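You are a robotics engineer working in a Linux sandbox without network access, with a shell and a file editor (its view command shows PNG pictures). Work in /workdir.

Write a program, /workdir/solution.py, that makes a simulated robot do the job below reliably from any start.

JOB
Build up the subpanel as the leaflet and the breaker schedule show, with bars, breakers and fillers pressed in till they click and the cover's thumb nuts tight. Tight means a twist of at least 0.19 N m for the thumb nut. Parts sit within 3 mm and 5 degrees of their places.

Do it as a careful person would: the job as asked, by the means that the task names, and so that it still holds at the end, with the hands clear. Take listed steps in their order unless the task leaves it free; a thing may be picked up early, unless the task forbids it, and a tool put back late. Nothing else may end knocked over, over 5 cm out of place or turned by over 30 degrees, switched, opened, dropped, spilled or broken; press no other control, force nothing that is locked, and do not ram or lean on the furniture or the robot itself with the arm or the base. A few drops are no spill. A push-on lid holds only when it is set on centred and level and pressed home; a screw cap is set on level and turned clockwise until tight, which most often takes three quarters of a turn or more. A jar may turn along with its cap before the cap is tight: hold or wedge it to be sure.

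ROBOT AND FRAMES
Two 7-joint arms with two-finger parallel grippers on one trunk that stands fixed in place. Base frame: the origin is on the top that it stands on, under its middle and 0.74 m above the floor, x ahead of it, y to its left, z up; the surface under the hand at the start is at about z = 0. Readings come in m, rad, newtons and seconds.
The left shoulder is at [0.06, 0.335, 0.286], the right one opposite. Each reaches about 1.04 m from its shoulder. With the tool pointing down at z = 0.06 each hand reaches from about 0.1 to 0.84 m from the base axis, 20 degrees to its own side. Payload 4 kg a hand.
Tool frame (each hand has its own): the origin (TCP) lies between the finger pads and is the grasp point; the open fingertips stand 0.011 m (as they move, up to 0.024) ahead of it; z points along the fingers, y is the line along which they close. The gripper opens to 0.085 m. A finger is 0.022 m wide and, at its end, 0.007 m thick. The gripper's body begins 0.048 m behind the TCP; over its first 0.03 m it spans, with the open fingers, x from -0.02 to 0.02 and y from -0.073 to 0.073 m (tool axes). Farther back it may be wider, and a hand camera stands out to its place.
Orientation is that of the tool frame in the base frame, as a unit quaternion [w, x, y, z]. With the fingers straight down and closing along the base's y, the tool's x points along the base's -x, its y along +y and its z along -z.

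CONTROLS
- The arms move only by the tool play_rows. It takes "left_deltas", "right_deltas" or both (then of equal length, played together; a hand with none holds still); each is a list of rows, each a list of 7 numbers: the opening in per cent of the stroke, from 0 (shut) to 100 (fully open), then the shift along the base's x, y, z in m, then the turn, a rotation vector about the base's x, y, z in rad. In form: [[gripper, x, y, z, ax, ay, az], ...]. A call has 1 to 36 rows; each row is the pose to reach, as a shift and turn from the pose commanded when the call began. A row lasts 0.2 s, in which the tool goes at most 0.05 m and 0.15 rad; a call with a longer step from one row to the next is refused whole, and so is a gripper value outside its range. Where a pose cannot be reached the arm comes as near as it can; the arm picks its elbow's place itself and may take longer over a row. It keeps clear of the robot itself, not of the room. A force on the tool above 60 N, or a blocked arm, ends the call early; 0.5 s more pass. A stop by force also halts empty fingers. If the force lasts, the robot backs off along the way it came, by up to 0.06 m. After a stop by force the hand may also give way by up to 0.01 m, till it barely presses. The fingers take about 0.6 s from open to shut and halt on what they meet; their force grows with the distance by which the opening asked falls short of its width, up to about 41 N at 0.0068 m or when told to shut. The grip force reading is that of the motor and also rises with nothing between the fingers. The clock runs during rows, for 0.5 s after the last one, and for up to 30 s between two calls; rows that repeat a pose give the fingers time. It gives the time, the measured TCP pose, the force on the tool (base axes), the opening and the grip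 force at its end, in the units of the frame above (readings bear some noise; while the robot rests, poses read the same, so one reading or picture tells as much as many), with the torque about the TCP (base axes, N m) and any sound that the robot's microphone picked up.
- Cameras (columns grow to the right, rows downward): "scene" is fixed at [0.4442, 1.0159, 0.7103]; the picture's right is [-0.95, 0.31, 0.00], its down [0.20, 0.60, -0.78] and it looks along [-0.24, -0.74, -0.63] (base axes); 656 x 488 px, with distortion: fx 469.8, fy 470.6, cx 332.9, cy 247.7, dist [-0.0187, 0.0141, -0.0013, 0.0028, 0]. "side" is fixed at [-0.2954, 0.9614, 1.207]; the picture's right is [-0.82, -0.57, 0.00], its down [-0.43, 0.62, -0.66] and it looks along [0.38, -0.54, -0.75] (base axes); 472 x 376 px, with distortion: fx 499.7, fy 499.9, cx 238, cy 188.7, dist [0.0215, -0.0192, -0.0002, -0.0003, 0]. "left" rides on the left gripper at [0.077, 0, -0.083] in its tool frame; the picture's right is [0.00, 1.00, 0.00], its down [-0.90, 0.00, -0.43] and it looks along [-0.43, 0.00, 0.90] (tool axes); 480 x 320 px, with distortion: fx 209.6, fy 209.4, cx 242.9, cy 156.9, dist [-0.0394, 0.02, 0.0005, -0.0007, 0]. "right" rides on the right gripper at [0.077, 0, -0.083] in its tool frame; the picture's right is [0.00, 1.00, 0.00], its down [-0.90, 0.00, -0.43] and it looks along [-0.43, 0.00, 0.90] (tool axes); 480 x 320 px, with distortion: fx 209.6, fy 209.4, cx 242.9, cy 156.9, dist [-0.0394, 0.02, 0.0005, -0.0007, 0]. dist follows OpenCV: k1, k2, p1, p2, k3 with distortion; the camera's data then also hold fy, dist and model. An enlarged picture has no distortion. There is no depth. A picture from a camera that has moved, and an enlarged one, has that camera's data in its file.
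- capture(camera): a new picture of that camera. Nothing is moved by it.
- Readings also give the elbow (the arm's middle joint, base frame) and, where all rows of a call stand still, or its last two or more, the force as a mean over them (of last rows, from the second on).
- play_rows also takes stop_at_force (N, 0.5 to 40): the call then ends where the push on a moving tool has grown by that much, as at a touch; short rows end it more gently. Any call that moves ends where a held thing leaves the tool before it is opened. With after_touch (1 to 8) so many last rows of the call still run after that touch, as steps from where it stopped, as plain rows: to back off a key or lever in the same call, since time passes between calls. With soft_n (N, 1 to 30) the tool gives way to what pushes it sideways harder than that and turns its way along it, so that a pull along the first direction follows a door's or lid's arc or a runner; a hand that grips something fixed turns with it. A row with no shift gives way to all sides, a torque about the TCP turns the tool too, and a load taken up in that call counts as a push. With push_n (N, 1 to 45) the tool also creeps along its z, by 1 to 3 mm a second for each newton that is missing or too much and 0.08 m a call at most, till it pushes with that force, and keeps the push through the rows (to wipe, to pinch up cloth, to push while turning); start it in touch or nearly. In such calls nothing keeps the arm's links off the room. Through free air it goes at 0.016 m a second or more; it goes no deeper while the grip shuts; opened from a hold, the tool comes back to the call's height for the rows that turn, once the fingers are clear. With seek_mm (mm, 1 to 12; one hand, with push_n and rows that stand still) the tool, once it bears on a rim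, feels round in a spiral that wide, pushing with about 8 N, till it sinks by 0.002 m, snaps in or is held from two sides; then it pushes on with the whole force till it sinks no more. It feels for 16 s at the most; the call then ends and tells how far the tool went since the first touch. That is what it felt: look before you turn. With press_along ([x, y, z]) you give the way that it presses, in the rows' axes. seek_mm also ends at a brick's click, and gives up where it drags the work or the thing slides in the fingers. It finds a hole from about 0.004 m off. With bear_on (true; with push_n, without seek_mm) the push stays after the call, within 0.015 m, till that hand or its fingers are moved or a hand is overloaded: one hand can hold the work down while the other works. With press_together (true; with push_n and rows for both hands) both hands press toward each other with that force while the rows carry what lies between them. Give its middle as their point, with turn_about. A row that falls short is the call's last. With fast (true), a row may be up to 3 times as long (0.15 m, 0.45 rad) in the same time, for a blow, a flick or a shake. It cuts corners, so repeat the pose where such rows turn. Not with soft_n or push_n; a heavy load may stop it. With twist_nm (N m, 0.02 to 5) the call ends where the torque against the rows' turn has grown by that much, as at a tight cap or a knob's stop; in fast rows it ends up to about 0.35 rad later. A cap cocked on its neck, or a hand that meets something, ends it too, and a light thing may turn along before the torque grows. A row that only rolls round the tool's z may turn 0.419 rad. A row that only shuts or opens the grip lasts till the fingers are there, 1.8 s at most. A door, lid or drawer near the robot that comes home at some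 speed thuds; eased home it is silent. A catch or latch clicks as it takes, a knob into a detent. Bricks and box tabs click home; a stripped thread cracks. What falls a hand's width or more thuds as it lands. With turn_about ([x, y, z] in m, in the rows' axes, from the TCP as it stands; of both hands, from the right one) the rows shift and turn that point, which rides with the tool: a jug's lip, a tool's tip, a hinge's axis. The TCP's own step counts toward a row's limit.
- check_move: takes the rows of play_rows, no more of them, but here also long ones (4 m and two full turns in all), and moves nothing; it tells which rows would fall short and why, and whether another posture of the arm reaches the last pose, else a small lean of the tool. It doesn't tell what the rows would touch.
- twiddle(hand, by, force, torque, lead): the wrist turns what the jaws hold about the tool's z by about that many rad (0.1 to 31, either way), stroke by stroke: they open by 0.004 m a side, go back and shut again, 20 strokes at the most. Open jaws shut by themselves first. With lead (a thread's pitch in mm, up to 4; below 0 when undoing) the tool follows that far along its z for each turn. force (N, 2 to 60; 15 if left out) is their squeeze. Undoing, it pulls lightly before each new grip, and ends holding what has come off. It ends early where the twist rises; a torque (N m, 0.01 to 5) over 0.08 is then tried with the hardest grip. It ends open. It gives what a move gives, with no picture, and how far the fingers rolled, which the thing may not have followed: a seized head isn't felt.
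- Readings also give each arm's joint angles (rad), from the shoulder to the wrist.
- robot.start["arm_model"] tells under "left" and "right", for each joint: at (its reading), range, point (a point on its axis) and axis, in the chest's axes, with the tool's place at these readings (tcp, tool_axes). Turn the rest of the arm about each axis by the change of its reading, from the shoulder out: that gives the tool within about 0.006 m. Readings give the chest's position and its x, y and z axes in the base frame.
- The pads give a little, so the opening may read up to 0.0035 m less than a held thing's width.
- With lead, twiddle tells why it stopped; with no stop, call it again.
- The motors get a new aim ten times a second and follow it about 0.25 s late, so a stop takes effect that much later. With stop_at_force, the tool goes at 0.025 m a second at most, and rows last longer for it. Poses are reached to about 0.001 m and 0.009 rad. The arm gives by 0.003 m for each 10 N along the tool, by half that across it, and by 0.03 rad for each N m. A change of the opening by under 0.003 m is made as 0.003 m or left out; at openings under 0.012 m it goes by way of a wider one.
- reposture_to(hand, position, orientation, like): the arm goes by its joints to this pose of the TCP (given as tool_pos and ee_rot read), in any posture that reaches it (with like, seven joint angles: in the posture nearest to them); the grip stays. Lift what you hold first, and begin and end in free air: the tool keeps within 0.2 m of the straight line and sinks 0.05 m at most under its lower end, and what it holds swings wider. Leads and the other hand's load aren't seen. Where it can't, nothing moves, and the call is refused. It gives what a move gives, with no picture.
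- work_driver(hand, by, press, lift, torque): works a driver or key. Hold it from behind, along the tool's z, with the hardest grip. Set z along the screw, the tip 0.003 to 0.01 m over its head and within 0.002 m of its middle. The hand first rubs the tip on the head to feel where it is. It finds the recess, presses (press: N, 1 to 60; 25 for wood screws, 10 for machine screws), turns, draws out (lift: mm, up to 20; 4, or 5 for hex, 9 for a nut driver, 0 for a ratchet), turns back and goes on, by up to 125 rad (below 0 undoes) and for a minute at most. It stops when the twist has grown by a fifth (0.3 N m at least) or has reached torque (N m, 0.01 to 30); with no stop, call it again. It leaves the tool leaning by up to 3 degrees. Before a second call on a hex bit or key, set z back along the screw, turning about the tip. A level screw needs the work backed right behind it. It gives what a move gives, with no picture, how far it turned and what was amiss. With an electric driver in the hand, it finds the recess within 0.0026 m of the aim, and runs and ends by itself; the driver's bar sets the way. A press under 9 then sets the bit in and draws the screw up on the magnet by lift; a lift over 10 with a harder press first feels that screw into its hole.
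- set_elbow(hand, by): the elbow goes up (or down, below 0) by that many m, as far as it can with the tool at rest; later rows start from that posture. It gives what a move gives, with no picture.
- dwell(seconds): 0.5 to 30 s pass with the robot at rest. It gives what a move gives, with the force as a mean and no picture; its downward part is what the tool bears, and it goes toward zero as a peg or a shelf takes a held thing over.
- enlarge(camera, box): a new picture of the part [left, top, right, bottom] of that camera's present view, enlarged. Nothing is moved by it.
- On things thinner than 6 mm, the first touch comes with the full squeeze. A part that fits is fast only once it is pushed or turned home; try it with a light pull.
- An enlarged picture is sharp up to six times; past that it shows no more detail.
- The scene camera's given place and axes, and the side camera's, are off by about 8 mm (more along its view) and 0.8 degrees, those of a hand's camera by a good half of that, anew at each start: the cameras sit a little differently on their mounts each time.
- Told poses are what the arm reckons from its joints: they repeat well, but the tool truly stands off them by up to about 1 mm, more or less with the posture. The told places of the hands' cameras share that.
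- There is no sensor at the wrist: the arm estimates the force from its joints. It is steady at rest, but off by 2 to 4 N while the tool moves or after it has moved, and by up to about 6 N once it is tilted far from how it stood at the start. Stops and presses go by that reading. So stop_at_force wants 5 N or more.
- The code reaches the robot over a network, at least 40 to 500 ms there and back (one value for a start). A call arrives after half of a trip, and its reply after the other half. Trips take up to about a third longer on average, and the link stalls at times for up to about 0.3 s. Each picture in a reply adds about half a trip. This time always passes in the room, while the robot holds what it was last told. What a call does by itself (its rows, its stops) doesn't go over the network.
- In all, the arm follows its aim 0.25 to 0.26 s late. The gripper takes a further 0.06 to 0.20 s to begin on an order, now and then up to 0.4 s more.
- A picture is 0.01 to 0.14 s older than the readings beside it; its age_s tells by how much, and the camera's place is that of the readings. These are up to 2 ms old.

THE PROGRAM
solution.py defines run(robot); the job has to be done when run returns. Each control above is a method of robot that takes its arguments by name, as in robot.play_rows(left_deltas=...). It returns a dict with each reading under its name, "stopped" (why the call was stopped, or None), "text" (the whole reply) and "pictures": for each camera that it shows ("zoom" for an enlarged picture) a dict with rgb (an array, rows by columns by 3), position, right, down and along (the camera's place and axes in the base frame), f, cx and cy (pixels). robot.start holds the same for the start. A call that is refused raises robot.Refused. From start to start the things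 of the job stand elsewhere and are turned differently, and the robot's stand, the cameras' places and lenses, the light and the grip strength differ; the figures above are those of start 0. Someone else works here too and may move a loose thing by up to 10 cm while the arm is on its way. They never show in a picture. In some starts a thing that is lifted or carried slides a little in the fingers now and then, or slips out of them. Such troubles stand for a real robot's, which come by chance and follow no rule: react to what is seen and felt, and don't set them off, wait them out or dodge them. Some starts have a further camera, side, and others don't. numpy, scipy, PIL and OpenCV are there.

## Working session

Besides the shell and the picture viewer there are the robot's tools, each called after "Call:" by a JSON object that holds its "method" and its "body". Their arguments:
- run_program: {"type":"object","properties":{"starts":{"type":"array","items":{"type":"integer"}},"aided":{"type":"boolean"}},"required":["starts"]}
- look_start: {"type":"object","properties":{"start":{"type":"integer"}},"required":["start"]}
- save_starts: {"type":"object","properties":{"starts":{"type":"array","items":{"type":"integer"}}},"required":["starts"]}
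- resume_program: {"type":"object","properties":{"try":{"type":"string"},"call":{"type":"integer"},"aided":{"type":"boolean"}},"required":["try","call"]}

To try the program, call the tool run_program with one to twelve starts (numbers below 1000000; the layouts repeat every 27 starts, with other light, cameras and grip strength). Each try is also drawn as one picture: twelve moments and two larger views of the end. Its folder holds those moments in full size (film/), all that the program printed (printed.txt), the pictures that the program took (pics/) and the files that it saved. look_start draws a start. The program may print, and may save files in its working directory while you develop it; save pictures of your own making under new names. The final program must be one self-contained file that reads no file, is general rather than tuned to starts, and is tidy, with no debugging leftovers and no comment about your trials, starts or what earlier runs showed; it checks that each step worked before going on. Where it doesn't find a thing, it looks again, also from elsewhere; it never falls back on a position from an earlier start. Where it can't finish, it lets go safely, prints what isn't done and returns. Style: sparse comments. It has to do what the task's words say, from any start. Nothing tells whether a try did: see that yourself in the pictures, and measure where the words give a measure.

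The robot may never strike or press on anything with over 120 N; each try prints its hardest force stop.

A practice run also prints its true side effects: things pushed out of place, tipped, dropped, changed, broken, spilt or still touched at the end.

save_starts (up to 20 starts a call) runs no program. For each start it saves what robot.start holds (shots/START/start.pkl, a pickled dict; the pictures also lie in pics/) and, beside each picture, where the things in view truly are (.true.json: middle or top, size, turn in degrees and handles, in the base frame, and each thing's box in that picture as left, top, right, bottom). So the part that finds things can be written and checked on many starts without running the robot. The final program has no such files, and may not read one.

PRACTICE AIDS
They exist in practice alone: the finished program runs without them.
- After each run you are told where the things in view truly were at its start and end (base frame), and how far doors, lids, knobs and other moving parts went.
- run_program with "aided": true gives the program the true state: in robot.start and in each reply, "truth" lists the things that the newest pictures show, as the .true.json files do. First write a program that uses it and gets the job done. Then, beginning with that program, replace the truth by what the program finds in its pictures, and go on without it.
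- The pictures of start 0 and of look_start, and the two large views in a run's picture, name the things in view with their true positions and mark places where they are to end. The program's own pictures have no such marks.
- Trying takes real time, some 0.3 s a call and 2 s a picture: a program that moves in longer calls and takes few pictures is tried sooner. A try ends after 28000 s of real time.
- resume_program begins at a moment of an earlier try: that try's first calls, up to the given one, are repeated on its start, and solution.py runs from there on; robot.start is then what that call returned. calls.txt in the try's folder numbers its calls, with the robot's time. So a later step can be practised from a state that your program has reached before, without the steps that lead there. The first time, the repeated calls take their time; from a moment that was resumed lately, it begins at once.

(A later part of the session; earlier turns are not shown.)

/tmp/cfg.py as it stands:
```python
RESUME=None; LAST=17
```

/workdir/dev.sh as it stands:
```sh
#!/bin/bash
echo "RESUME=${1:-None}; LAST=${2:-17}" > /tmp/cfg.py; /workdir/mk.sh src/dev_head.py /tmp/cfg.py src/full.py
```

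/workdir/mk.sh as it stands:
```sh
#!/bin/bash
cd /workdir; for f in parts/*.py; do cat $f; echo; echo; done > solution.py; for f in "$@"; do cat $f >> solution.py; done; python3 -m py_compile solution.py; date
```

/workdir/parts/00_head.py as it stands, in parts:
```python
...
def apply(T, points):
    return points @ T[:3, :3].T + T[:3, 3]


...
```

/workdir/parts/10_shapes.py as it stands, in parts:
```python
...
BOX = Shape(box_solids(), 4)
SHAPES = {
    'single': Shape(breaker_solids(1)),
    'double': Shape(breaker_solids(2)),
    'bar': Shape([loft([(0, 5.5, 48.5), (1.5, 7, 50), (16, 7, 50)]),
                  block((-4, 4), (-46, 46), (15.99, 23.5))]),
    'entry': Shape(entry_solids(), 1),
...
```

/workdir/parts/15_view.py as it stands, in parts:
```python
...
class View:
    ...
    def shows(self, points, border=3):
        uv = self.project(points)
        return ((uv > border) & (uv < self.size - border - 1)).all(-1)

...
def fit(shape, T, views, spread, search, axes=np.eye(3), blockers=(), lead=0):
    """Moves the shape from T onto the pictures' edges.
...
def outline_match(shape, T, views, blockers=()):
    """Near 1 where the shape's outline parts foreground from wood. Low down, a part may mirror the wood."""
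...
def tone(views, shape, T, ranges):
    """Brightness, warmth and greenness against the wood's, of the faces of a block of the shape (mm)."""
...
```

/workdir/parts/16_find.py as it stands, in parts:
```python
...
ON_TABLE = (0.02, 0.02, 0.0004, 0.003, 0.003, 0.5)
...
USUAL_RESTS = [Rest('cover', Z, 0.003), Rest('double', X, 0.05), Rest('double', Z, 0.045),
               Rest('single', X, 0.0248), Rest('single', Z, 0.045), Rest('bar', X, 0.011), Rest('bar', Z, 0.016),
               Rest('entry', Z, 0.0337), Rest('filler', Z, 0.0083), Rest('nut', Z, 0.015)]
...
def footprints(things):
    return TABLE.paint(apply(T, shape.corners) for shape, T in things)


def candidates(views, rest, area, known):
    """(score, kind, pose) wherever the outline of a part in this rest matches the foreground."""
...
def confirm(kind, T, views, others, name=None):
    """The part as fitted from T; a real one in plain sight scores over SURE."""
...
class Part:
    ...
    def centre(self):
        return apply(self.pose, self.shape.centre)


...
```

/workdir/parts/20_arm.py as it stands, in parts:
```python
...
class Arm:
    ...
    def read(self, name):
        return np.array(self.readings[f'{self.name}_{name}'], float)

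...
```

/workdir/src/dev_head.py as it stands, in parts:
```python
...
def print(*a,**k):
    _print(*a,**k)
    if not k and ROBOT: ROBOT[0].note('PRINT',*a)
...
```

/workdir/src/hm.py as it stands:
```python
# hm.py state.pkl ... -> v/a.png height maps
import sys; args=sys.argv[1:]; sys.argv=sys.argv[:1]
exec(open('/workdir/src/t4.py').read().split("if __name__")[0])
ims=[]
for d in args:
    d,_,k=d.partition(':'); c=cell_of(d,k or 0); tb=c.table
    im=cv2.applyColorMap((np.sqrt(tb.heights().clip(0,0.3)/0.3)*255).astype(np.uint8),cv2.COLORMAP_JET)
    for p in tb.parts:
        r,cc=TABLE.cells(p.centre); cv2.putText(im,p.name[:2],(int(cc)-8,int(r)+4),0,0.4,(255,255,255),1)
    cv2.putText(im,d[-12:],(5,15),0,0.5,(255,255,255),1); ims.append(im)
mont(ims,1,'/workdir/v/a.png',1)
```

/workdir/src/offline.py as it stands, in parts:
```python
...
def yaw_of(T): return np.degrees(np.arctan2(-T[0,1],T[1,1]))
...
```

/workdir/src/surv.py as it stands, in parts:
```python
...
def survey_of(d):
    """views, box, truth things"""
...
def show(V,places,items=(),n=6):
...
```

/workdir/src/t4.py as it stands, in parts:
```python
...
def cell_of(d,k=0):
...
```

```bash
cd /workdir; ./dev.sh; export OMP_NUM_THREADS=1 OPENBLAS_NUM_THREADS=1; cat > layouts.txt <<'EOF'
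runs/011_start0 runs/021_start1 runs/019_start2 runs/011_start3 runs/012_start4 runs/012_start5 runs/019_start6 runs/012_start7 runs/012_start8 runs/012_start9 runs/012_start10 runs/019_start11 runs/019_start12 runs/012_start13
runs/020_start14 runs/020_start15 runs/020_start16 runs/020_start17 runs/021_start18 runs/021_start19 runs/020_start20 runs/020_start21 runs/021_start22 runs/021_start23 runs/021_start24 runs/021_start25 runs/021_start26
EOF
timeout 570 python3 src/t4.py $(sed -n 1p layouts.txt) > /tmp/a.txt 2>&1 & timeout 570 python3 src/t4.py $(sed -n 2p layouts.txt) >/tmp/b.txt 2>&1; wait; cat /tmp/a.txt /tmp/b.txt
```

```text
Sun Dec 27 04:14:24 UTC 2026
0 [32. 12.] 26s ca:Ls12 ca:Ls ne:Rps gr:Lps 60:LdLs 15:LdLs 20:R60dRdRs 10:LdLs 20:RdLs 30:LdLs 15:LdLs 20:RdRs co:Ls fi:Ls fi:Ls12 th:Ls th:Ls
1 [32. -8.] 18s ca:Rs ca:Rs ne:Lps gr:Lps 60:R40dLs 15:RdRs 20:RdRdRs 10:RdRs 20:R40dRs 30:Rs 15:RdRs 20:RdRs co:Ls fi:Rs fi:Rs th:Rs th:Rs
2 [ 32. -38.] 28s ca:LdRs12 ca:Rs ne:Lps gr:LdLps 60:RdRdRs 15:RdRdRs 20:RdRdRs 10:RdRdRs 20:RdRs12 30:RdRdRs12 15:RdRs12 20:RdRs co:Rs fi:Rs fi:Rs12 th:Rs th:Rs
3 [ 27. -43.] 20s ca:Rs ca:Rs ne:LpdRs10 gr:RpdRs10 60:RdRs 15:RdRdRs 20:RdRs 10:RdRs 20:RdRdRs24 30:RdRdRs12 15:RdRs12 20:RdRs12 co:Rs12 fi:Rs fi:RdLs12 th:RdLs th:Rs
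4 [ 32. -53.] 20s ca:LdRs12 ca:LdRs12 ne:RpdRs10 gr:RpdRs10 60:RdRdRs 15:RdRs 20:R40dRdRs 10:R60dRdRs 20:RdRdRs 30:Rs 15:RdRdRs 20:RdRs co:Rs fi:Rs fi:Rs th:Rs th:Rs
5 [ 32. -38.] 24s ca:LdLdRs12 ca:Rs ne:Lps gr:RpdRs10 60:RdRs 15:RdRs 20:R45dRdRs 10:RdRs 20:RdRs12 30:RdRdRs12 15:RdRdRs12 20:RdRdRs co:Rs fi:RdRs fi:Rs12 th:RdLs th:Rs
6 [ 32. -48.] 21s ca:LdRs12 ca:LdRs12 ne:Lps gr:RpdRs10 60:RdRdRs 15:R45dRdRs 20:RdRs 10:RdRs 20:RdRs 30:R60dR40dRs 15:R40dRs 20:RdRdRs co:Rs fi:Rs fi:Rs12 th:Rs th:Rs
7 [32. 12.] 32s ca:Rs ca:Ls ne:Rps gr:Rps 60:R40dRs 15:LdLdLs 20:RdRdRs 10:LdLdLs 20:RdRdRs 30:RdRs 15:LdLs 20:LdLdLs co:Ls fi:Ls fi:Rs th:LdLs th:Ls
8 [ 32. -28.] 36s ca:LdLs ca:Rs ne:Lps gr:RpdRs 60:R40dRs 15:RdRdRs 20:RdRs 10:RdRs 20:RdRs12 30:R60dRdLs 15:RdRs12 20:RdRs12 co:Ls fi:Rs fi:Rs th:LdLs th:Rs
9 [ 32. -28.] 26s ca:Ls ca:RdRs ne:Lps gr:RpdRs 60:RdRdRs 15:LdLdLs 20:RdRs 10:RdLdLs12 20:R45dRdRs12 30:RdRdRs12 15:RdRs12 20:RdRdRs12 co:Ls fi:Rs fi:Rs th:Rs th:Rs
10 [ 22. -53.] 34s ca:LdRs ca:Rs ne:FAIL gr:RpdRs10 60:RdRdRs 15:RdRdRs 20:R45dRdRs 10:R60dRdRs 20:RdRdRs12 30:RdRs12 15:R60dRdRs 20:RdRs co:Rs fi:Rs fi:Rs12 th:Rs18 th:Rs
11 [ 27. -53.] 23s ca:Rs ca:*RdLdRs12 ne:RdRpdRs10 gr:RpdRs10 60:RdRs 15:RdRdRs 20:RdRdRs 10:RdRdRs 20:R40dRs12 30:RdRs 15:RdRs 20:RdRs co:Rs fi:Rs fi:Rs12 th:Rs th:Rs
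12 [ 32. -38.] 23s ca:Rs12 ca:Rs ne:Lps gr:RpdRs10 60:RdRdRs 15:R60dRdRs 20:R40dRs 10:RdRs 20:LdLdLs12 30:RdRs12 15:RdRdRs12 20:RdRs co:Rs fi:RdRs fi:Rs12 th:Rs th:Rs
13 [32. 12.] 21s ca:Ls ca:Ls ne:Rps gr:Rps 60:RdRs 15:RdRs 20:R60dLdLs 10:LdLs 20:RdLs 30:RdRs 15:RdLs 20:LdLs co:Ls fi:Ls fi:Ls th:Ls th:Rs
14 [32. 12.] 28s ca:Ls ca:Ls ne:Lps gr:Lps 60:RdLs 15:RdRdRs 20:L60dLdRdRs 10:LdLs 20:LdLs 30:RdRs 15:LdLs 20:RdRs co:Ls fi:LdLs fi:Rs th:Ls th:Ls
15 [ 32. -28.] 33s ca:Ls ca:LdRs12 ne:Lps gr:LdLps 60:R40dRs 15:RdRs 20:R60dLdLs12 10:RdRs 20:RdRdRs12 30:RdRs12 15:R60dRdRs12 20:RdRs12 co:Ls fi:Rs fi:Rs th:LdLs th:Rs
16 [ 32. -58.] 30s ca:RdRs ca:Rs12 ne:R~dRpdRs10 gr:RpdRs10 60:RdRs 15:RdRdRs 20:RdRdRs 10:RdRdRs 20:RdRdRs 30:RdRdRs 15:R60dRdRs 20:RdRs co:Rs fi:Rs fi:Rs12 th:Rs th:RdRs
17 [32.  2.] 29s ca:LdLs ca:Ls ne:Rps gr:Lps 60:Ls 15:RdR40dRs 20:L60dLdLs 10:RdRs 20:RdLdLs 30:RdRs 15:RdLs 20:RdRs co:Ls fi:RdLs fi:Rs12 th:Ls th:Rs
18 [ 32. -53.] 22s ca:RdRs ca:Rs ne:Lps gr:RpdRs10 60:Rs 15:RdRs 20:R45dRdRdRdRs 10:RdRs 20:RdRs 30:RdRs 15:R60dRdRs 20:RdRs co:Rs fi:Rs fi:Rs th:Rs th:RdRs
19 [ 27. -53.] 34s ca:RdRs ca:Rs ne:Lps gr:*RdR~dRpdRs10 60:RdRs 15:RdRs 20:RdRdRs 10:RdRs 20:RdRs12 30:RdRdRs 15:RdRdRs 20:R60dRdRs co:Rs fi:Rs fi:Rs12 th:RdRs th:Rs
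20 [ 32. -28.] 19s ca:Ls ca:Rs ne:Lps gr:RpdRs10 60:R40dRs 15:Rs 20:RdRs 10:RdR40dRs 20:R40dLs 30:RdRs12 15:RdRs12 20:RdRs12 co:Ls fi:Rs fi:Rs th:Rs th:Rs
21 [ 27. -53.] 28s ca:RdRs ca:Rs ne:Lps gr:RpdRs10 60:RdRs 15:RdRdRs 20:R60dRdRdRs 10:RdRs 20:RdRs12 30:RdRs 15:R60dRdRs 20:RdRdRs co:Rs fi:RdRs fi:RdRs12 th:Rs th:Rs
22 [ 32. -38.] 52s ca:Rs ca:FAIL ne:Lps gr:FAIL 60:RdRs 15:RdRs 20:RdRdRdRs 10:RdRs 20:RdRs12 30:RdRs12 15:RdRdRs12 20:RdRs co:Rs fi:Rs fi:Rs12 th:RdLs th:Rs
23 [32.  2.] 26s ca:Rs12 ca:Rs12 ne:Rps gr:Rps 60:LdLs 15:L40dLs 20:RdLdLs 10:RdRs 20:LdRdRs 30:RdRdLs 15:RdRs 20:RdR40dRs co:Ls fi:Ls fi:LdLs th:Ls th:Rs
24 [32. 12.] 29s ca:*LdRdRs ca:LdLs ne:Lps gr:Rps 60:RdRs 15:LdL40dLs 20:Ls 10:L40dLs 20:L60dLdLs 30:LdLs 15:RdRs 20:LdLdLs co:Ls fi:Ls fi:Ls th:Ls th:LdLs
25 [32. 12.] 24s ca:LdLs ca:LdLs ne:Lps gr:Rps 60:LdR40dRs 15:RdRdLs 20:RdL40dRdLs 10:FAIL 20:LdLs 30:LdLs 15:LdLs 20:RdRs co:Ls fi:Ls fi:Ls12 th:Ls th:Ls
26 [32. 12.] 23s ca:Rs12 ca:Ls ne:Lps gr:Rps 60:Ls 15:LdLdLs 20:RdRdRdRs 10:LdLs 20:RdLs 30:RdRs 15:LdLs 20:LdLs co:Ls fi:Ls12 fi:Rs th:Ls th:Ls
```

```bash
cd /workdir; python3 src/hm.py runs/012_start10 runs/021_start22 runs/021_start25 && python3 -c "
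import cv2; a=cv2.imread('v/a.png'); h=a.shape[0]//3
import numpy as np
cv2.imwrite('v/a.png',cv2.resize(np.hstack([a[20:400,130:620],a[h+20:h+400,130:620],a[2*h+20:2*h+400,380:870]]),None,fx=1.05,fy=1.05))"
```

```text
(no output)
```

View /workdir/v/a.png

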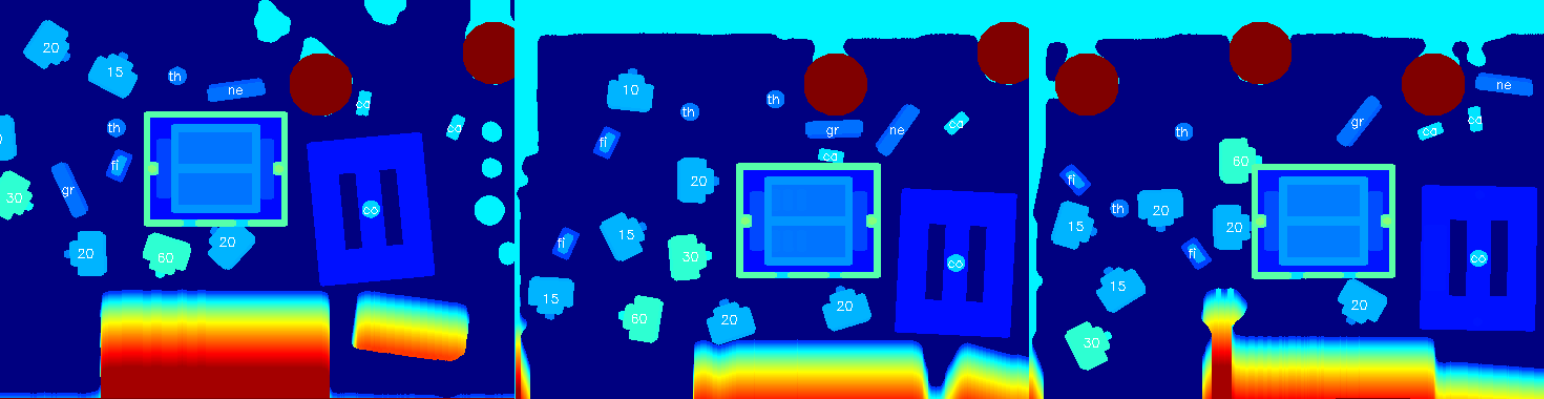

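```bash
cd /workdir; cat > src/t10.py <<'EOF'
exec(open('/workdir/src/surv.py').read())
for d,p,rests in (('runs/021_start25',(0.483,-0.075,0.012),[r for r in USUAL_RESTS if r.kind=='single'][:1]),):
    V,box,tr=survey_of(d); c=cell_of(d); print([(q.name,q.centre.round(3),round(q.score,2)) for q in c.table.parts if q.kind==rests[0].kind])
    for r in rests:
        for s,kind,T in candidates(V,r,True,footprints([(BOX,box)])):
            if np.linalg.norm(apply(T,SHAPES[kind].centre)-p)<0.02:
                q=confirm(kind,T,V,[(BOX,box)]); near=[v for v in V if v.shows(apply(T,q.shape.corners)).mean()>0.5]
                print(round(s,2),apply(T,SHAPES[kind].centre)*1000,round(yaw_of(T)),'->',q.name,q.centre*1000,round(yaw_of(q.pose)),round(q.score,2),[(v.n,round(fit(q.shape,q.pose,[v],ON_TABLE,0.003).support,2),round(outline_match(q.shape,q.pose,[v]),2)) for v in near])
                if q.score>1.2: print(tone(near,q.shape,q.pose,((-12.4,12.4),(-38,38),(6,45))),tone(near,q.shape,q.pose,((-4.5, 4.5), (-3.9, 3.9), (60, 70.7))))
    show(V,[p])
EOF
python3 src/t10.py
```

```text
[('20 A breaker', array([ 0.3 , -0.19,  0.01]), np.float64(1.52)), ('20 A breaker', array([0.48, 0.19, 0.01]), np.float64(1.56)), ('20 A breaker', array([ 0.33, -0.05,  0.01]), np.float64(1.46)), ('15 A breaker', array([ 0.44, -0.27,  0.01]), np.float64(1.65)), ('15 A breaker', array([ 0.33, -0.35,  0.01]), np.float64(1.65))]
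0.95 [480.  -76.   12.4] 40 -> 20 A breaker [482.87 -76.56  12.13] 41 1.48 [(21, np.float64(0.58), np.float64(0.87)), (30, np.float64(0.74), np.float64(0.91))]
[-0.98 -0.43 -0.05] [-0.9  -0.33 -0.05]
0.85 [492.  -64.   12.4] -100 -> None [493.06 -66.34  12.41] -96 0 [(21, np.float64(0.3), np.float64(0.4)), (30, np.float64(0.23), np.float64(0.42))]
0.75 [494.  -66.   12.4] -150 -> None [496.5  -67.44  12.39] -152 0 [(21, np.float64(0.25), np.float64(0.45)), (30, np.float64(0.35), np.float64(0.47))]
0.74 [494.  -74.   12.4] 150 -> None [494.85 -73.82  12.41] 151 0 [(21, np.float64(0.22), np.float64(0.32)), (30, np.float64(0.24), np.float64(0.35))]
0.74 [490.  -78.   12.4] 80 -> None [491.89 -75.42  12.4 ] 84 0 [(21, np.float64(0.23), np.float64(0.35)), (30, np.float64(0.32), np.float64(0.36))]
0.72 [478.  -70.   12.4] 0 -> None [477.86 -69.24  12.41] 4 0 [(21, np.float64(0.26), np.float64(0.4)), (30, np.float64(0.28), np.float64(0.45))]
0.69 [480.  -60.   12.4] -50 -> None [481.22 -59.47  12.36] -53 0 [(21, np.float64(0.23), np.float64(0.4)), (30, np.float64(0.27), np.float64(0.36))]
```

View /workdir/v/a.png

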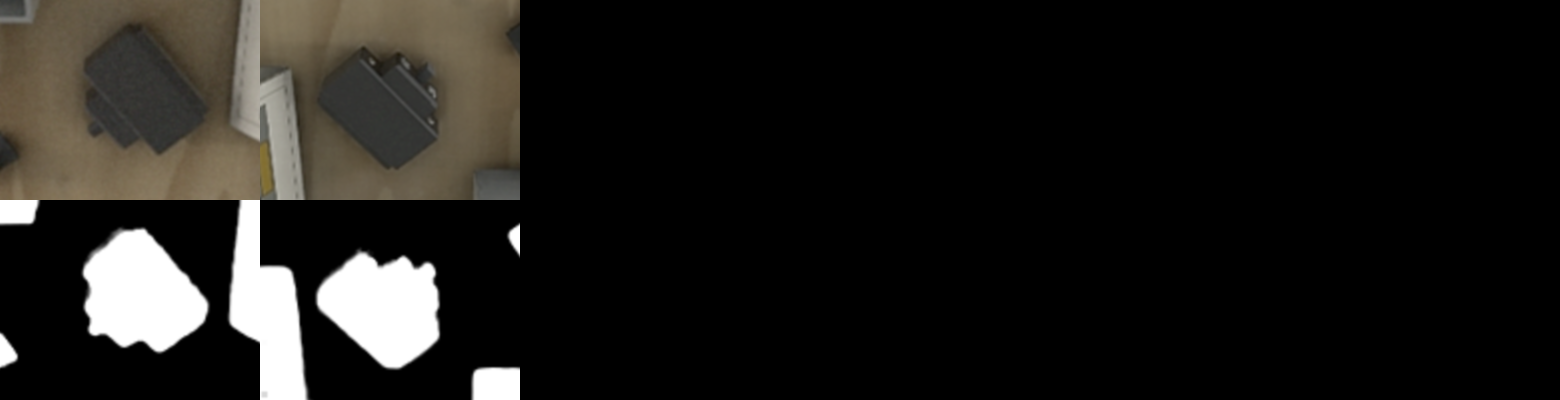

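```bash
cd /workdir && wc -l parts/* && cat parts/00_head* parts/10_shapes* parts/15_view*
```

```text
   85 parts/00_head.py
  181 parts/10_shapes.py
  221 parts/15_view.py
  193 parts/16_find.py
  184 parts/20_arm.py
   44 parts/25_calib.py
   81 parts/30_table.py
  247 parts/40_plan.py
   15 parts/45_steps.py
  145 parts/50_hands.py
  129 parts/60_work.py
  196 parts/70_build.py
 1721 total
"""Builds up the subpanel: entries and bars, both breaker rows, cover, fillers and thumb nuts.

The hand cameras map the table and fit shape models to what they see. A part that cannot go
straight to its place is first stood upright or moved, the bars by way of the other hand.
Poses are 4 x 4 matrices in metres; the shapes are written in millimetres.
"""
import copy
import itertools
from collections import Counter, namedtuple
from functools import cached_property, lru_cache

import cv2
import numpy as np
from scipy.ndimage import maximum_filter1d
from scipy.optimize import least_squares
from scipy.spatial import ConvexHull
from scipy.spatial.transform import Rotation

MM = 0.001
DEG = np.pi / 180
X, Y, Z = np.eye(3)


class Trouble(Exception):
    """A step did not come out as expected; place tells where to look again."""

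    def __init__(self, what, place=None):
        super().__init__(what)
        self.place = place


# ---------------------------------------------------------------- poses

def turn(vector):
    return cv2.Rodrigues(np.asarray(vector, float))[0]


def turn_of(R):
    return Rotation.from_matrix(R).as_rotvec()


def pose(R=np.eye(3), p=(0, 0, 0)):
    T = np.eye(4)
    T[:3, :3], T[:3, 3] = R, p
    return T


def inverse(T):
    return pose(T[:3, :3].T, -T[:3, :3].T @ T[:3, 3])


def apply(T, points):
    return points @ T[:3, :3].T + T[:3, 3]


def shifted(T, by):
    return pose(T[:3, :3], T[:3, 3] + by)


def nudged(T, step, centre):
    """T after a shift step[:3] and a turn step[3:] about centre."""
    R = turn(step[3:])
    return pose(R @ T[:3, :3], centre + R @ (T[:3, 3] - centre) + step[:3])


def step_between(A, B):
    return np.r_[B[:3, 3] - A[:3, 3], turn_of(B[:3, :3] @ A[:3, :3].T)]


def unit(v):
    return v / np.linalg.norm(v, axis=-1, keepdims=True)


def wrap(angle):
    return (angle + np.pi) % (2 * np.pi) - np.pi


def heading(angle):
    return np.array([np.cos(angle), np.sin(angle), 0])


def frame(y, z):
    return np.stack([np.cross(y, z), y, z], 1)


# ---------------------------------------------------------------- shapes

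def loft(levels, x=0, y=0, sides=4):
    """Corners of a convex solid with a (z, half x, half y) outline at each level."""
    angles = (np.arange(sides) + 0.5) * 2 * np.pi / sides
    ring = np.c_[np.cos(angles), np.sin(angles)] * (np.sqrt(2) if sides == 4 else 1)
    return np.vstack([np.c_[ring * (a, b) + (x, y), np.full(sides, z)] for z, a, b in levels])


def block(xs, ys, zs):
    return np.array(list(itertools.product(xs, ys, zs)), float)


def drum(radius, z0, z1, x=0, y=0, sides=24):
    return loft([(z0, radius, radius), (z1, radius, radius)], x, y, sides)


class Shape:
    """A union of convex solids, with points along its edges."""

    def __init__(self, solids, spacing=2.0):
        self.solids = [solid * MM for solid in solids]
        self.corners = np.vstack(self.solids)
        self.centre = (self.corners.min(0) + self.corners.max(0)) / 2
        self.radius = np.linalg.norm(self.corners - self.centre, axis=1).max()
        planes, samples = [], []
        for solid in self.solids:
            hull = ConvexHull(solid)
            planes.append(np.unique(hull.equations.round(6), axis=0))
            for i, neighbours in enumerate(hull.neighbors):
                for k, j in enumerate(neighbours):
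                    n1, n2 = hull.equations[[i, j], :3]
                    if i < j and n1 @ n2 < 0.9999:
                        a, b = solid[np.delete(hull.simplices[i], k)]
                        count = max(1, int(np.linalg.norm(b - a) / (spacing * MM)))
                        samples += [(a + (b - a) * (m + 0.5) / count, unit(b - a), n1, n2)
                                    for m in range(count)]
        self.planes = np.vstack(planes)
        self.first = np.cumsum([0] + [len(p) for p in planes[:-1]])
        samples = np.array(samples)
        point, _, n1, n2 = samples.transpose(1, 0, 2)
        left, right, out = (self.contains(point + 0.15 * MM * v + 0.002 * MM * (n1 + n2))
                            for v in (n1 - n2, n2 - n1, n1 + n2))
        seam = ((left ^ right) & ~out) | (left & right)
        self.points, self.tangents, self.n1, self.n2 = samples[~seam].transpose(1, 0, 2)
        self.sharp = (self.n1 * self.n2).sum(1) < 0.5

    def joined(self, other, T):
        """This shape with another one fixed to it at T."""
        both, R = copy.copy(self), T[:3, :3]
        normals = other.planes[:, :3] @ R.T
        both.planes = np.vstack([self.planes, np.c_[normals, other.planes[:, 3] - normals @ T[:3, 3]]])
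        both.first = np.r_[self.first, other.first + len(self.planes)]
        both.solids = self.solids + [apply(T, solid) for solid in other.solids]
        both.points = np.vstack([self.points, apply(T, other.points)])
        both.sharp = np.r_[self.sharp, other.sharp]
        for name in ('tangents', 'n1', 'n2'):
            setattr(both, name, np.vstack([getattr(self, name), getattr(other, name) @ R.T]))
        return both

    def depths(self, points):
        return points @ self.planes[:, :3].T + self.planes[:, 3]

    def contains(self, points, margin=0.0):
        return (np.maximum.reduceat(self.depths(points), self.first, 1) < margin).any(1)

    def hides(self, points, eye, margin=-0.05 * MM):
        """Which points are hidden from eye by this shape, grown by margin."""
        if len(points) == 0:
            return np.zeros(0, bool)
        depth = self.depths(points) - margin
        rate = (eye - points) @ self.planes[:, :3].T
        rate[rate == 0] = 1e-12
        meet = -depth / rate
        enter = np.maximum.reduceat(np.where(rate < 0, meet, 0), self.first, 1)
        leave = np.minimum.reduceat(np.where(rate > 0, meet, 1), self.first, 1)
        return (np.maximum(enter, 0) < np.minimum(leave, 1)).any(1)

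    def visible_edges(self, eye):
        """Indices of the edge points seen from eye, and which of them lie on an outline."""
        sight = eye - self.points
        front1, front2 = (sight * self.n1).sum(1) > 0, (sight * self.n2).sum(1) > 0
        seen = np.flatnonzero((front1 ^ front2) | (front1 & front2 & self.sharp))
        seen = seen[~self.hides(self.points[seen], eye)]
        return seen, (front1 ^ front2)[seen]


PITCH, ROW, STUD, HOLDER, NOTCH, RIM = 25.4, 39, 121, 97.9, 50, 61
STRIPS = [((slot - 2.5) * PITCH, y) for y in (-ROW, ROW) for slot in range(6)]


def breaker_solids(poles):
    wide = (poles - 1) * PITCH / 2
    half = 12.4 + wide
    feet = [loft([(0, 9.3, 32.7), (1.8, 11.1, 34.5), (6.01, 11.1, 34.5)], x)
            for x in sorted({-wide, wide})]
    body = loft([(6, half, 38), (43.8, half, 38), (45, half - 1.2, 36.8)])
    nose = loft([(44.99, half, 20), (58, half, 20), (60, half - 2, 18)])
    toggle = block((-4.5 - wide, 4.5 + wide), (-3.9, 3.9), (59.99, 70.7))
    return feet + [body, nose, toggle]


def entry_solids():
    cheeks = [np.vstack([block((-18, 18), (4.1 * s, 6.6 * s), [0]),
                         block((-19, 19), (2.05 * s, 6.6 * s), (4, 33.7))]) for s in (-1, 1)]
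    return cheeks + [block((-15, 15), (-2.06, 2.06), (6, 33.7))]


def cover_solids():
    plate = [block((77.1 * s, 132.5 * s), (-105, 105), (0, 3)) for s in (-1, 1)]
    plate += [block((-77.11, 77.11), ys, (0, 3)) for ys in ((-105, -60), (-18, 18), (60, 105))]
    holes = [drum(3.8, 2.99, 3.2, STUD * s, sides=12) for s in (-1, 1)]
    knob = loft([(2.99, 12, 12), (29, 12, 12), (31, 10, 10)], sides=24)
    return plate + holes + [block((-58, 58), (-99.8, -66.1), (2.99, 3.2)), knob]


def box_solids():
    solids = [block((-132.4, 132.4), (-104.9, 104.9), (0, 3)),
              block((-132.4, 132.4), (-104.9, -102), (2.99, RIM)),
              block((-132.4, 132.4), (102, 104.9), (2.99, 33)),
              block((-34.5, 34.5), (102, 104.9), (32.99, RIM)),
              block((-79.5, 79.5), (-80, 80), (2.99, 14.9)),
              block((-74.61, 74.61), (-4.1, 4.1), (14.89, 20))]
    for s in (-1, 1):
        solids += [block((129.5 * s, 132.4 * s), (-102.01, 102.01), (2.99, RIM)),
                   block((65.5 * s, 132.4 * s), (102, 104.9), (32.99, RIM)),
                   block((114 * s, 129.51 * s), (-8, 8), (49, RIM)),
                   block((-79.5, 79.5), (73.9 * s, 80 * s), (14.89, 20)),
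                   block((74.6 * s, 79.5 * s), (-73.91, 73.91), (14.89, 20)),
                   block((88.5 * s, 107.3 * s), (-52.4, 52.4), (2.99, 9)),
                   drum(3, RIM - 0.01, 75, STUD * s, sides=12)]
    return solids + [block((x - 4, x + 4), (y - 16, y + 16), (14.89, 15.2)) for x, y in STRIPS]


BOX = Shape(box_solids(), 4)
SHAPES = {
    'single': Shape(breaker_solids(1)),
    'double': Shape(breaker_solids(2)),
    'bar': Shape([loft([(0, 5.5, 48.5), (1.5, 7, 50), (16, 7, 50)]),
                  block((-4, 4), (-46, 46), (15.99, 23.5))]),
    'entry': Shape(entry_solids(), 1),
    'filler': Shape([loft([(0, 10, 18.3), (2, 12, 20.3), (6.51, 12, 20.3)]),
                     block((-12.3, 12.3), (-23.8, 23.8), (6.5, 8.3)),
                     block((-3.9, 3.9), (-14.8, 14.8), (8.29, 22.7))], 1),
    'nut': Shape([drum(8, 0, 5.01), drum(12.7, 5, 15, sides=48), drum(3.2, 14.99, 15.2)], 1),
    'cover': Shape(cover_solids(), 3),
}


def tip_reach(opening):
    """How far the fingertips stand ahead of the TCP."""
    return np.sqrt(0.05715 ** 2 - (opening / 2 - 0.0057) ** 2) - 0.0329


def finger_solids(opening_mm):
    inner, tip = opening_mm / 2, tip_reach(opening_mm * MM) / MM
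    crank_y, crank_z = np.interp(opening_mm, (0, 85), (56, 63)), np.interp(opening_mm, (0, 85), (-62, -86))
    solids = []
    for s in (-1, 1):
        knuckle = block((-13.5, 13.5), s * (inner + np.array([19, 31])), (tip - 56, tip - 44.5))
        crank = block((-17, 17), (s * (crank_y - 6), s * (crank_y + 7)), (crank_z - 7, crank_z + 5))
        root = block((-13.5, 13.5), (s * inner, s * (inner + 14)), (tip - 50, tip - 37.5))
        solids += [block((-11, 11), (s * inner, s * (inner + 7)), (tip - 37.5, tip)),
                   block((-7.5, 7.5), (s * (inner + 7), s * (inner + 13)), (tip - 40, tip - 6.5)),
                   np.vstack([root, knuckle]), np.vstack([knuckle, crank]),
                   np.vstack([root, block((-19.5, 19.5), (s * 6, s * 20), (-82, -72))])]
    return solids


@lru_cache(None)
def finger_shape(opening_mm):
    return Shape(finger_solids(opening_mm), 50)


@lru_cache(None)
def hand_shape(opening_mm):
    palm = np.vstack([block((-12, 12), (-22, 22), [-48]), block((-20, 20), (-42, 42), (-80, -100))])
    camera = np.vstack([block([66], (-15, 15), [-96]), block((86, 97), (-15, 15), [-88]),
                        block((38, 97), (-15, 15), [-122])])
    return Shape([palm, camera, drum(39, -310, -100, sides=10), block((-53, -28), (-20, 20), (-118, -83)),
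                  block((30, 80), (-46, 46), (-166, -140))] + finger_solids(opening_mm), 6)
# ---------------------------------------------------------------- pictures

def ramp(value, low, high):
    return np.clip((value - low) / (high - low), 0, 1)


def disc(radius):
    return cv2.getStructuringElement(cv2.MORPH_ELLIPSE, (2 * radius + 1,) * 2)


def sample(image, uv):
    uv = uv.astype(np.float32)
    if uv.size == 0:
        return np.zeros(uv.shape[:-1] + image.shape[2:])
    values = cv2.remap(image, uv.reshape(len(uv), -1, 2), None, cv2.INTER_LINEAR, None, cv2.BORDER_REPLICATE)
    return values.reshape(uv.shape[:-1] + image.shape[2:])


class View:
    """An enlarged picture of a hand camera. Warmth, the log of red over blue, tells wood from parts."""

    def __init__(self, picture, arm):
        self.arm, self.tool, self.opening = arm, arm.tool, arm.opening
        u, _, v = np.linalg.svd(np.stack([picture[axis] for axis in ('right', 'down', 'along')], 1))
        self.told = pose(u @ v, picture['position'])
        self.focal, self.middle = picture['f'], np.array([picture['cx'], picture['cy']])
        rgb = picture['rgb'].astype(np.float32)
        self.size = np.array(rgb.shape[1::-1])
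        red, green, blue = np.log(cv2.GaussianBlur(rgb, (0, 0), 1) + 3).transpose(2, 0, 1)
        self.brightness, self.warmth, self.greenness = (red + green + blue) / 3, red - blue, green - (red + blue) / 2
        tint = np.log((rgb[..., :1] + 10) / (rgb[..., 2:] + 10))
        self.edge_image = cv2.GaussianBlur(np.dstack([16 * np.sqrt(rgb + 4), 60 * tint]), (0, 0), 0.8)

    @property
    def camera(self):
        return self.told @ self.arm.camera_error

    @cached_property
    def foreground(self):
        warmth, greenness = self.warmth - self.arm.wood[1], self.greenness - self.arm.wood[2]
        dark = ramp(self.arm.wood[0] - self.brightness, 0.3, 0.8)
        mask = np.maximum.reduce([ramp(0.1 * dark - warmth, 0.14, 0.26), ramp(warmth, 0.28, 0.42),
                                  ramp(np.abs(greenness), 0.08, 0.14)]).astype(np.float32)
        return cv2.morphologyEx(mask, cv2.MORPH_CLOSE, np.ones((3, 3)))

    def slopes(self, radius):
        """How well an edge across each of eight directions is borne out within radius of each pixel."""
        du, dv = (cv2.Sobel(self.edge_image, -1, *order) / 8 for order in ((1, 0), (0, 1)))
        maps = [ramp(np.linalg.norm(du * np.cos(a) + dv * np.sin(a), axis=2), 2, 12)
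                for a in np.arange(8, dtype=np.float32) * np.pi / 8]
        return np.array([cv2.GaussianBlur(cv2.dilate(image, disc(int(radius))), (0, 0), 1 + 0.4 * radius)
                         for image in maps])

    def project(self, points):
        local = apply(inverse(self.camera), points)
        return self.middle + self.focal * local[..., :2] / np.maximum(local[..., 2:], 0.005)

    def shows(self, points, border=3):
        uv = self.project(points)
        return ((uv > border) & (uv < self.size - border - 1)).all(-1)

    def on_plane(self, image, height, outside):
        """The image as it lies on the level plane at that height."""
        lens = np.array([[self.focal, 0, self.middle[0]], [0, self.focal, self.middle[1]], [0, 0, 1]])
        cells = np.array([[0, CELL, TABLE.low[0]], [CELL, 0, TABLE.low[1]], [0, 0, height], [0, 0, 1]])
        matrix = lens @ inverse(self.camera)[:3] @ cells
        return cv2.warpPerspective(image, matrix, TABLE.shape[::-1], None, cv2.INTER_LINEAR | cv2.WARP_INVERSE_MAP,
                                   cv2.BORDER_CONSTANT, outside)

    def silhouette(self, things, grow):
        mask = np.zeros(self.size[::-1], np.uint8)
        for shape, T in things:
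            if self.shows(apply(T, shape.corners), -20).any():
                for solid in shape.solids:
                    outline = cv2.convexHull(np.round(self.project(apply(T, solid))).astype(np.int32))
                    cv2.fillConvexPoly(mask, outline, 1)
        return cv2.dilate(mask, disc(grow)) > 0

    def open_edges(self, shape, T, blockers=()):
        """Indices of the shape's edge points in plain sight, and which of them lie on an outline."""
        eye = self.camera[:3, 3]
        seen, outline = shape.visible_edges(apply(inverse(T), eye))
        keep = self.shows(apply(T, shape.points[seen]))
        for other, place in [(finger_shape(round(self.opening / MM)), self.tool), *blockers]:
            local = inverse(place)
            points = apply(local @ T, shape.points[seen[keep]])
            keep[keep] = ~other.hides(points, apply(local, eye), 0.7 * MM)
        return seen[keep], outline[keep]

    def normals(self, points, tangents):
        uv = self.project(points)
        along = unit(self.project(points + 0.1 * MM * tangents) - uv + 1e-9)
        return uv, along[:, ::-1] * (1, -1)

    def nearest_edges(self, uv, normals, radius):
        """How far along each normal the picture's best edge lies, and how strong it is."""
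        steps = np.arange(-radius - 1, radius + 1.01, 0.5)
        line, across = uv[:, None] + steps[:, None] * normals[:, None], normals[:, None, ::-1] * (1, -1)
        profile = np.mean([sample(self.edge_image, line + k * across) for k in (-1.5, 0, 1.5)], 0)
        slope = np.linalg.norm(profile[:, 2:] - profile[:, :-2], axis=2)
        before, here, after, steps = slope[:, :-2], slope[:, 1:-1], slope[:, 2:], steps[2:-2]
        merit = np.where((here >= before) & (here > after), here * np.exp(-(steps / radius) ** 2), 0)
        best = np.arange(len(uv)), merit.argmax(1)
        curve = np.minimum(before[best] - 2 * here[best] + after[best], -1e-6)
        offsets = steps[best[1]] + np.clip(0.25 * (before[best] - after[best]) / curve, -0.5, 0.5)
        return offsets, np.where(merit[best] > 0, here[best], 0)


# support is the share of the shape's edges that the pictures bear out; evidence grows with their length.
Fit = namedtuple('Fit', 'pose support evidence information')


def fit(shape, T, views, spread, search, axes=np.eye(3), blockers=(), lead=0):
    """Moves the shape from T onto the pictures' edges.

    spread tells how far T may be off along and about the axes, search how far away edges are looked for.
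    """
    basis = np.kron(np.eye(2), axes)
    prior = basis @ np.diag(np.asarray(spread, float) ** -2) @ basis.T
    first, matches, information = T @ pose(p=shape.centre), np.zeros(1), prior
    T = shifted(T, lead)
    for k, share in enumerate((1, 0.7, 0.45, 0.25, 0.12, 0.05, 0.05)):
        if k in (0, 3):
            seen = [(view, *view.open_edges(shape, T, blockers)) for view in views]
            seen = [entry for entry in seen if len(entry[1]) > 5]
        if not seen:
            break
        centre, terms = apply(T, shape.centre), []
        for view, indices, outline in seen:
            points = apply(T, shape.points[indices])
            uv, normals = view.normals(points, shape.tangents[indices] @ T[:3, :3].T)
            local = apply(inverse(view.camera), points)
            pixel = local[:, 2].mean() / view.focal
            radius, blur = max(2, round(share * search / pixel)), max(0.8, 0.25 * MM / pixel)
            offsets, strength = view.nearest_edges(uv, normals, radius)
            rate = np.c_[normals, -(normals * local[:, :2]).sum(1) / local[:, 2]] * view.focal / local[:, 2:]
            rate = rate @ view.camera[:3, :3].T
            weight = ramp(strength, 2.5, 10) * np.where(outline, 1, 0.6) * min(1, 40 / len(uv)) / blur ** 2
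            terms.append(np.c_[rate, np.cross(points - centre, rate), offsets, weight, strength,
                               np.tile([max(0.3 * radius, 0.75 * blur), blur], (len(uv), 1))])
        terms = np.vstack(terms)
        rates, (offsets, weight, strength, scale, blur) = terms[:, :6], terms[:, 6:].T
        drift, step = step_between(first, T @ pose(p=shape.centre)), np.zeros(6)
        for _ in range(5):
            weighted = rates.T * weight / (1 + ((offsets - rates @ step) / scale) ** 2)
            information = weighted @ rates + prior
            step = np.linalg.solve(information, weighted @ offsets - prior @ drift)
        T = nudged(T, step, centre)
        matches = (np.abs(offsets - rates @ step) < blur) * ramp(strength, 2, 5)
    return Fit(T, matches.mean(), (matches - 0.3).sum(), information)


def likeliest(expected, *others):
    """The expected fit, unless another one is clearly better."""
    best = max(others, key=lambda found: found.evidence)
    return best if best.evidence > 1.1 * expected.evidence + 10 else expected


def search_fit(shape, T, view, spread, reach, blockers=()):
    """A fit for when T may be off by up to reach: it is begun from the best shifts in the picture."""
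    indices, _ = view.open_edges(shape, T, blockers)
    uv, normals = view.normals(apply(T, shape.points[indices]), shape.tangents[indices] @ T[:3, :3].T)
    directions = np.round(np.arctan2(normals[:, 1], normals[:, 0]) * 8 / np.pi).astype(int) % 8
    pixel = abs(apply(inverse(view.camera), apply(T, shape.centre))[2]) / view.focal
    steps = np.linspace(-reach, reach, 25) / pixel
    shifts = np.stack(np.meshgrid(steps, steps), -1)
    u, v = np.moveaxis(np.clip(np.round(uv + shifts[:, :, None]).astype(int), 0, view.size - 1), -1, 0)
    scores = view.slopes(min(6, 0.3 * (steps[1] - steps[0])))[directions, v, u].sum(2)
    peaks = scores == cv2.dilate(scores, np.ones((3, 3)))
    moves = shifts[peaks][np.argsort(-scores[peaks])[:3]] * pixel @ view.camera[:3, :2].T
    return max((fit(shape, T, [view], spread, 0.003, blockers=blockers, lead=move) for move in moves),
               key=lambda found: found.evidence)


def refit(shape, T, view, near, far, reach, blockers=()):
    """A fit with the spread near, unless one with the spread far is clearly better."""
    close = fit(shape, T, [view], near, 0.002, blockers=blockers)
    return close if close.support > 0.85 else likeliest(close, search_fit(shape, T, view, far, reach, blockers))


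def outline_match(shape, T, views, blockers=()):
    """Near 1 where the shape's outline parts foreground from wood. Low down, a part may mirror the wood."""
    terms = []
    for view in views:
        indices, outline = view.open_edges(shape, T, blockers)
        indices, eye = indices[outline], view.camera[:3, 3]
        points = apply(T, shape.points[indices])
        out = unit(np.cross(shape.tangents[indices] @ T[:3, :3].T, points - eye))
        out *= np.sign((out * ((shape.n1 + shape.n2)[indices] @ T[:3, :3].T)).sum(1))[:, None]
        inset = np.maximum(2 * MM, 3 * np.linalg.norm(points - eye, axis=1, keepdims=True) / view.focal)
        within, beyond = points - inset * out, points + 2.5 * MM * out
        tests = [(beyond, shape, T)] + [(p, *blocker) for p in (within, beyond) for blocker in blockers]
        free = ~np.any([other.hides(apply(inverse(place), eye + 1.5 * (p - eye)), apply(inverse(place), eye))
                        for p, other, place in tests], 0)
        inside, outside = (sample(view.foreground, view.project(p[free])) for p in (within, beyond))
        terms.append(np.maximum(inside, 0.6 * ramp(points[free, 2], 0.006, 0.002)) - outside)
    terms = np.concatenate(terms + [[]])
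    return terms.sum() / (len(terms) + 5)


def tone(views, shape, T, ranges):
    """Brightness, warmth and greenness against the wood's, of the faces of a block of the shape (mm)."""
    low, high = np.array(ranges, float).T * MM
    spots = np.array(list(itertools.product((0.3, 0.4, 0.6, 0.7), repeat=3)))
    values, weights = [], []
    for view, axis, side in itertools.product(views, range(3), (0, 1)):
        points = low + (high - low) * np.unique(np.where(np.arange(3) == axis, side, spots), axis=0)
        normal, eye = np.eye(3)[axis] * (2 * side - 1), apply(inverse(T), view.camera[:3, 3])
        points = points[~shape.hides(points + 0.5 * MM * normal, eye) & view.shows(apply(T, points))]
        facing, uv = unit(eye - low) @ normal, view.project(apply(T, points))
        if facing > 0.3 and len(points):
            values.append(np.median([sample(image, uv) for image in (view.brightness, view.warmth, view.greenness)], 1)
                          - view.arm.wood)
            weights.append(len(points) * facing ** 2 * (1.3 + T[2, :3] @ normal) ** 2)
    return np.average(values, 0, weights) if values else np.full(3, np.nan)


def wood_tone(views):
    pixels = np.vstack([np.dstack([view.brightness, view.warmth, view.greenness])[::4, ::4].reshape(-1, 3)
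                        for view in views])
    return np.median(pixels[pixels[:, 1] > np.percentile(pixels[:, 1], 8) + 0.3], 0)
```

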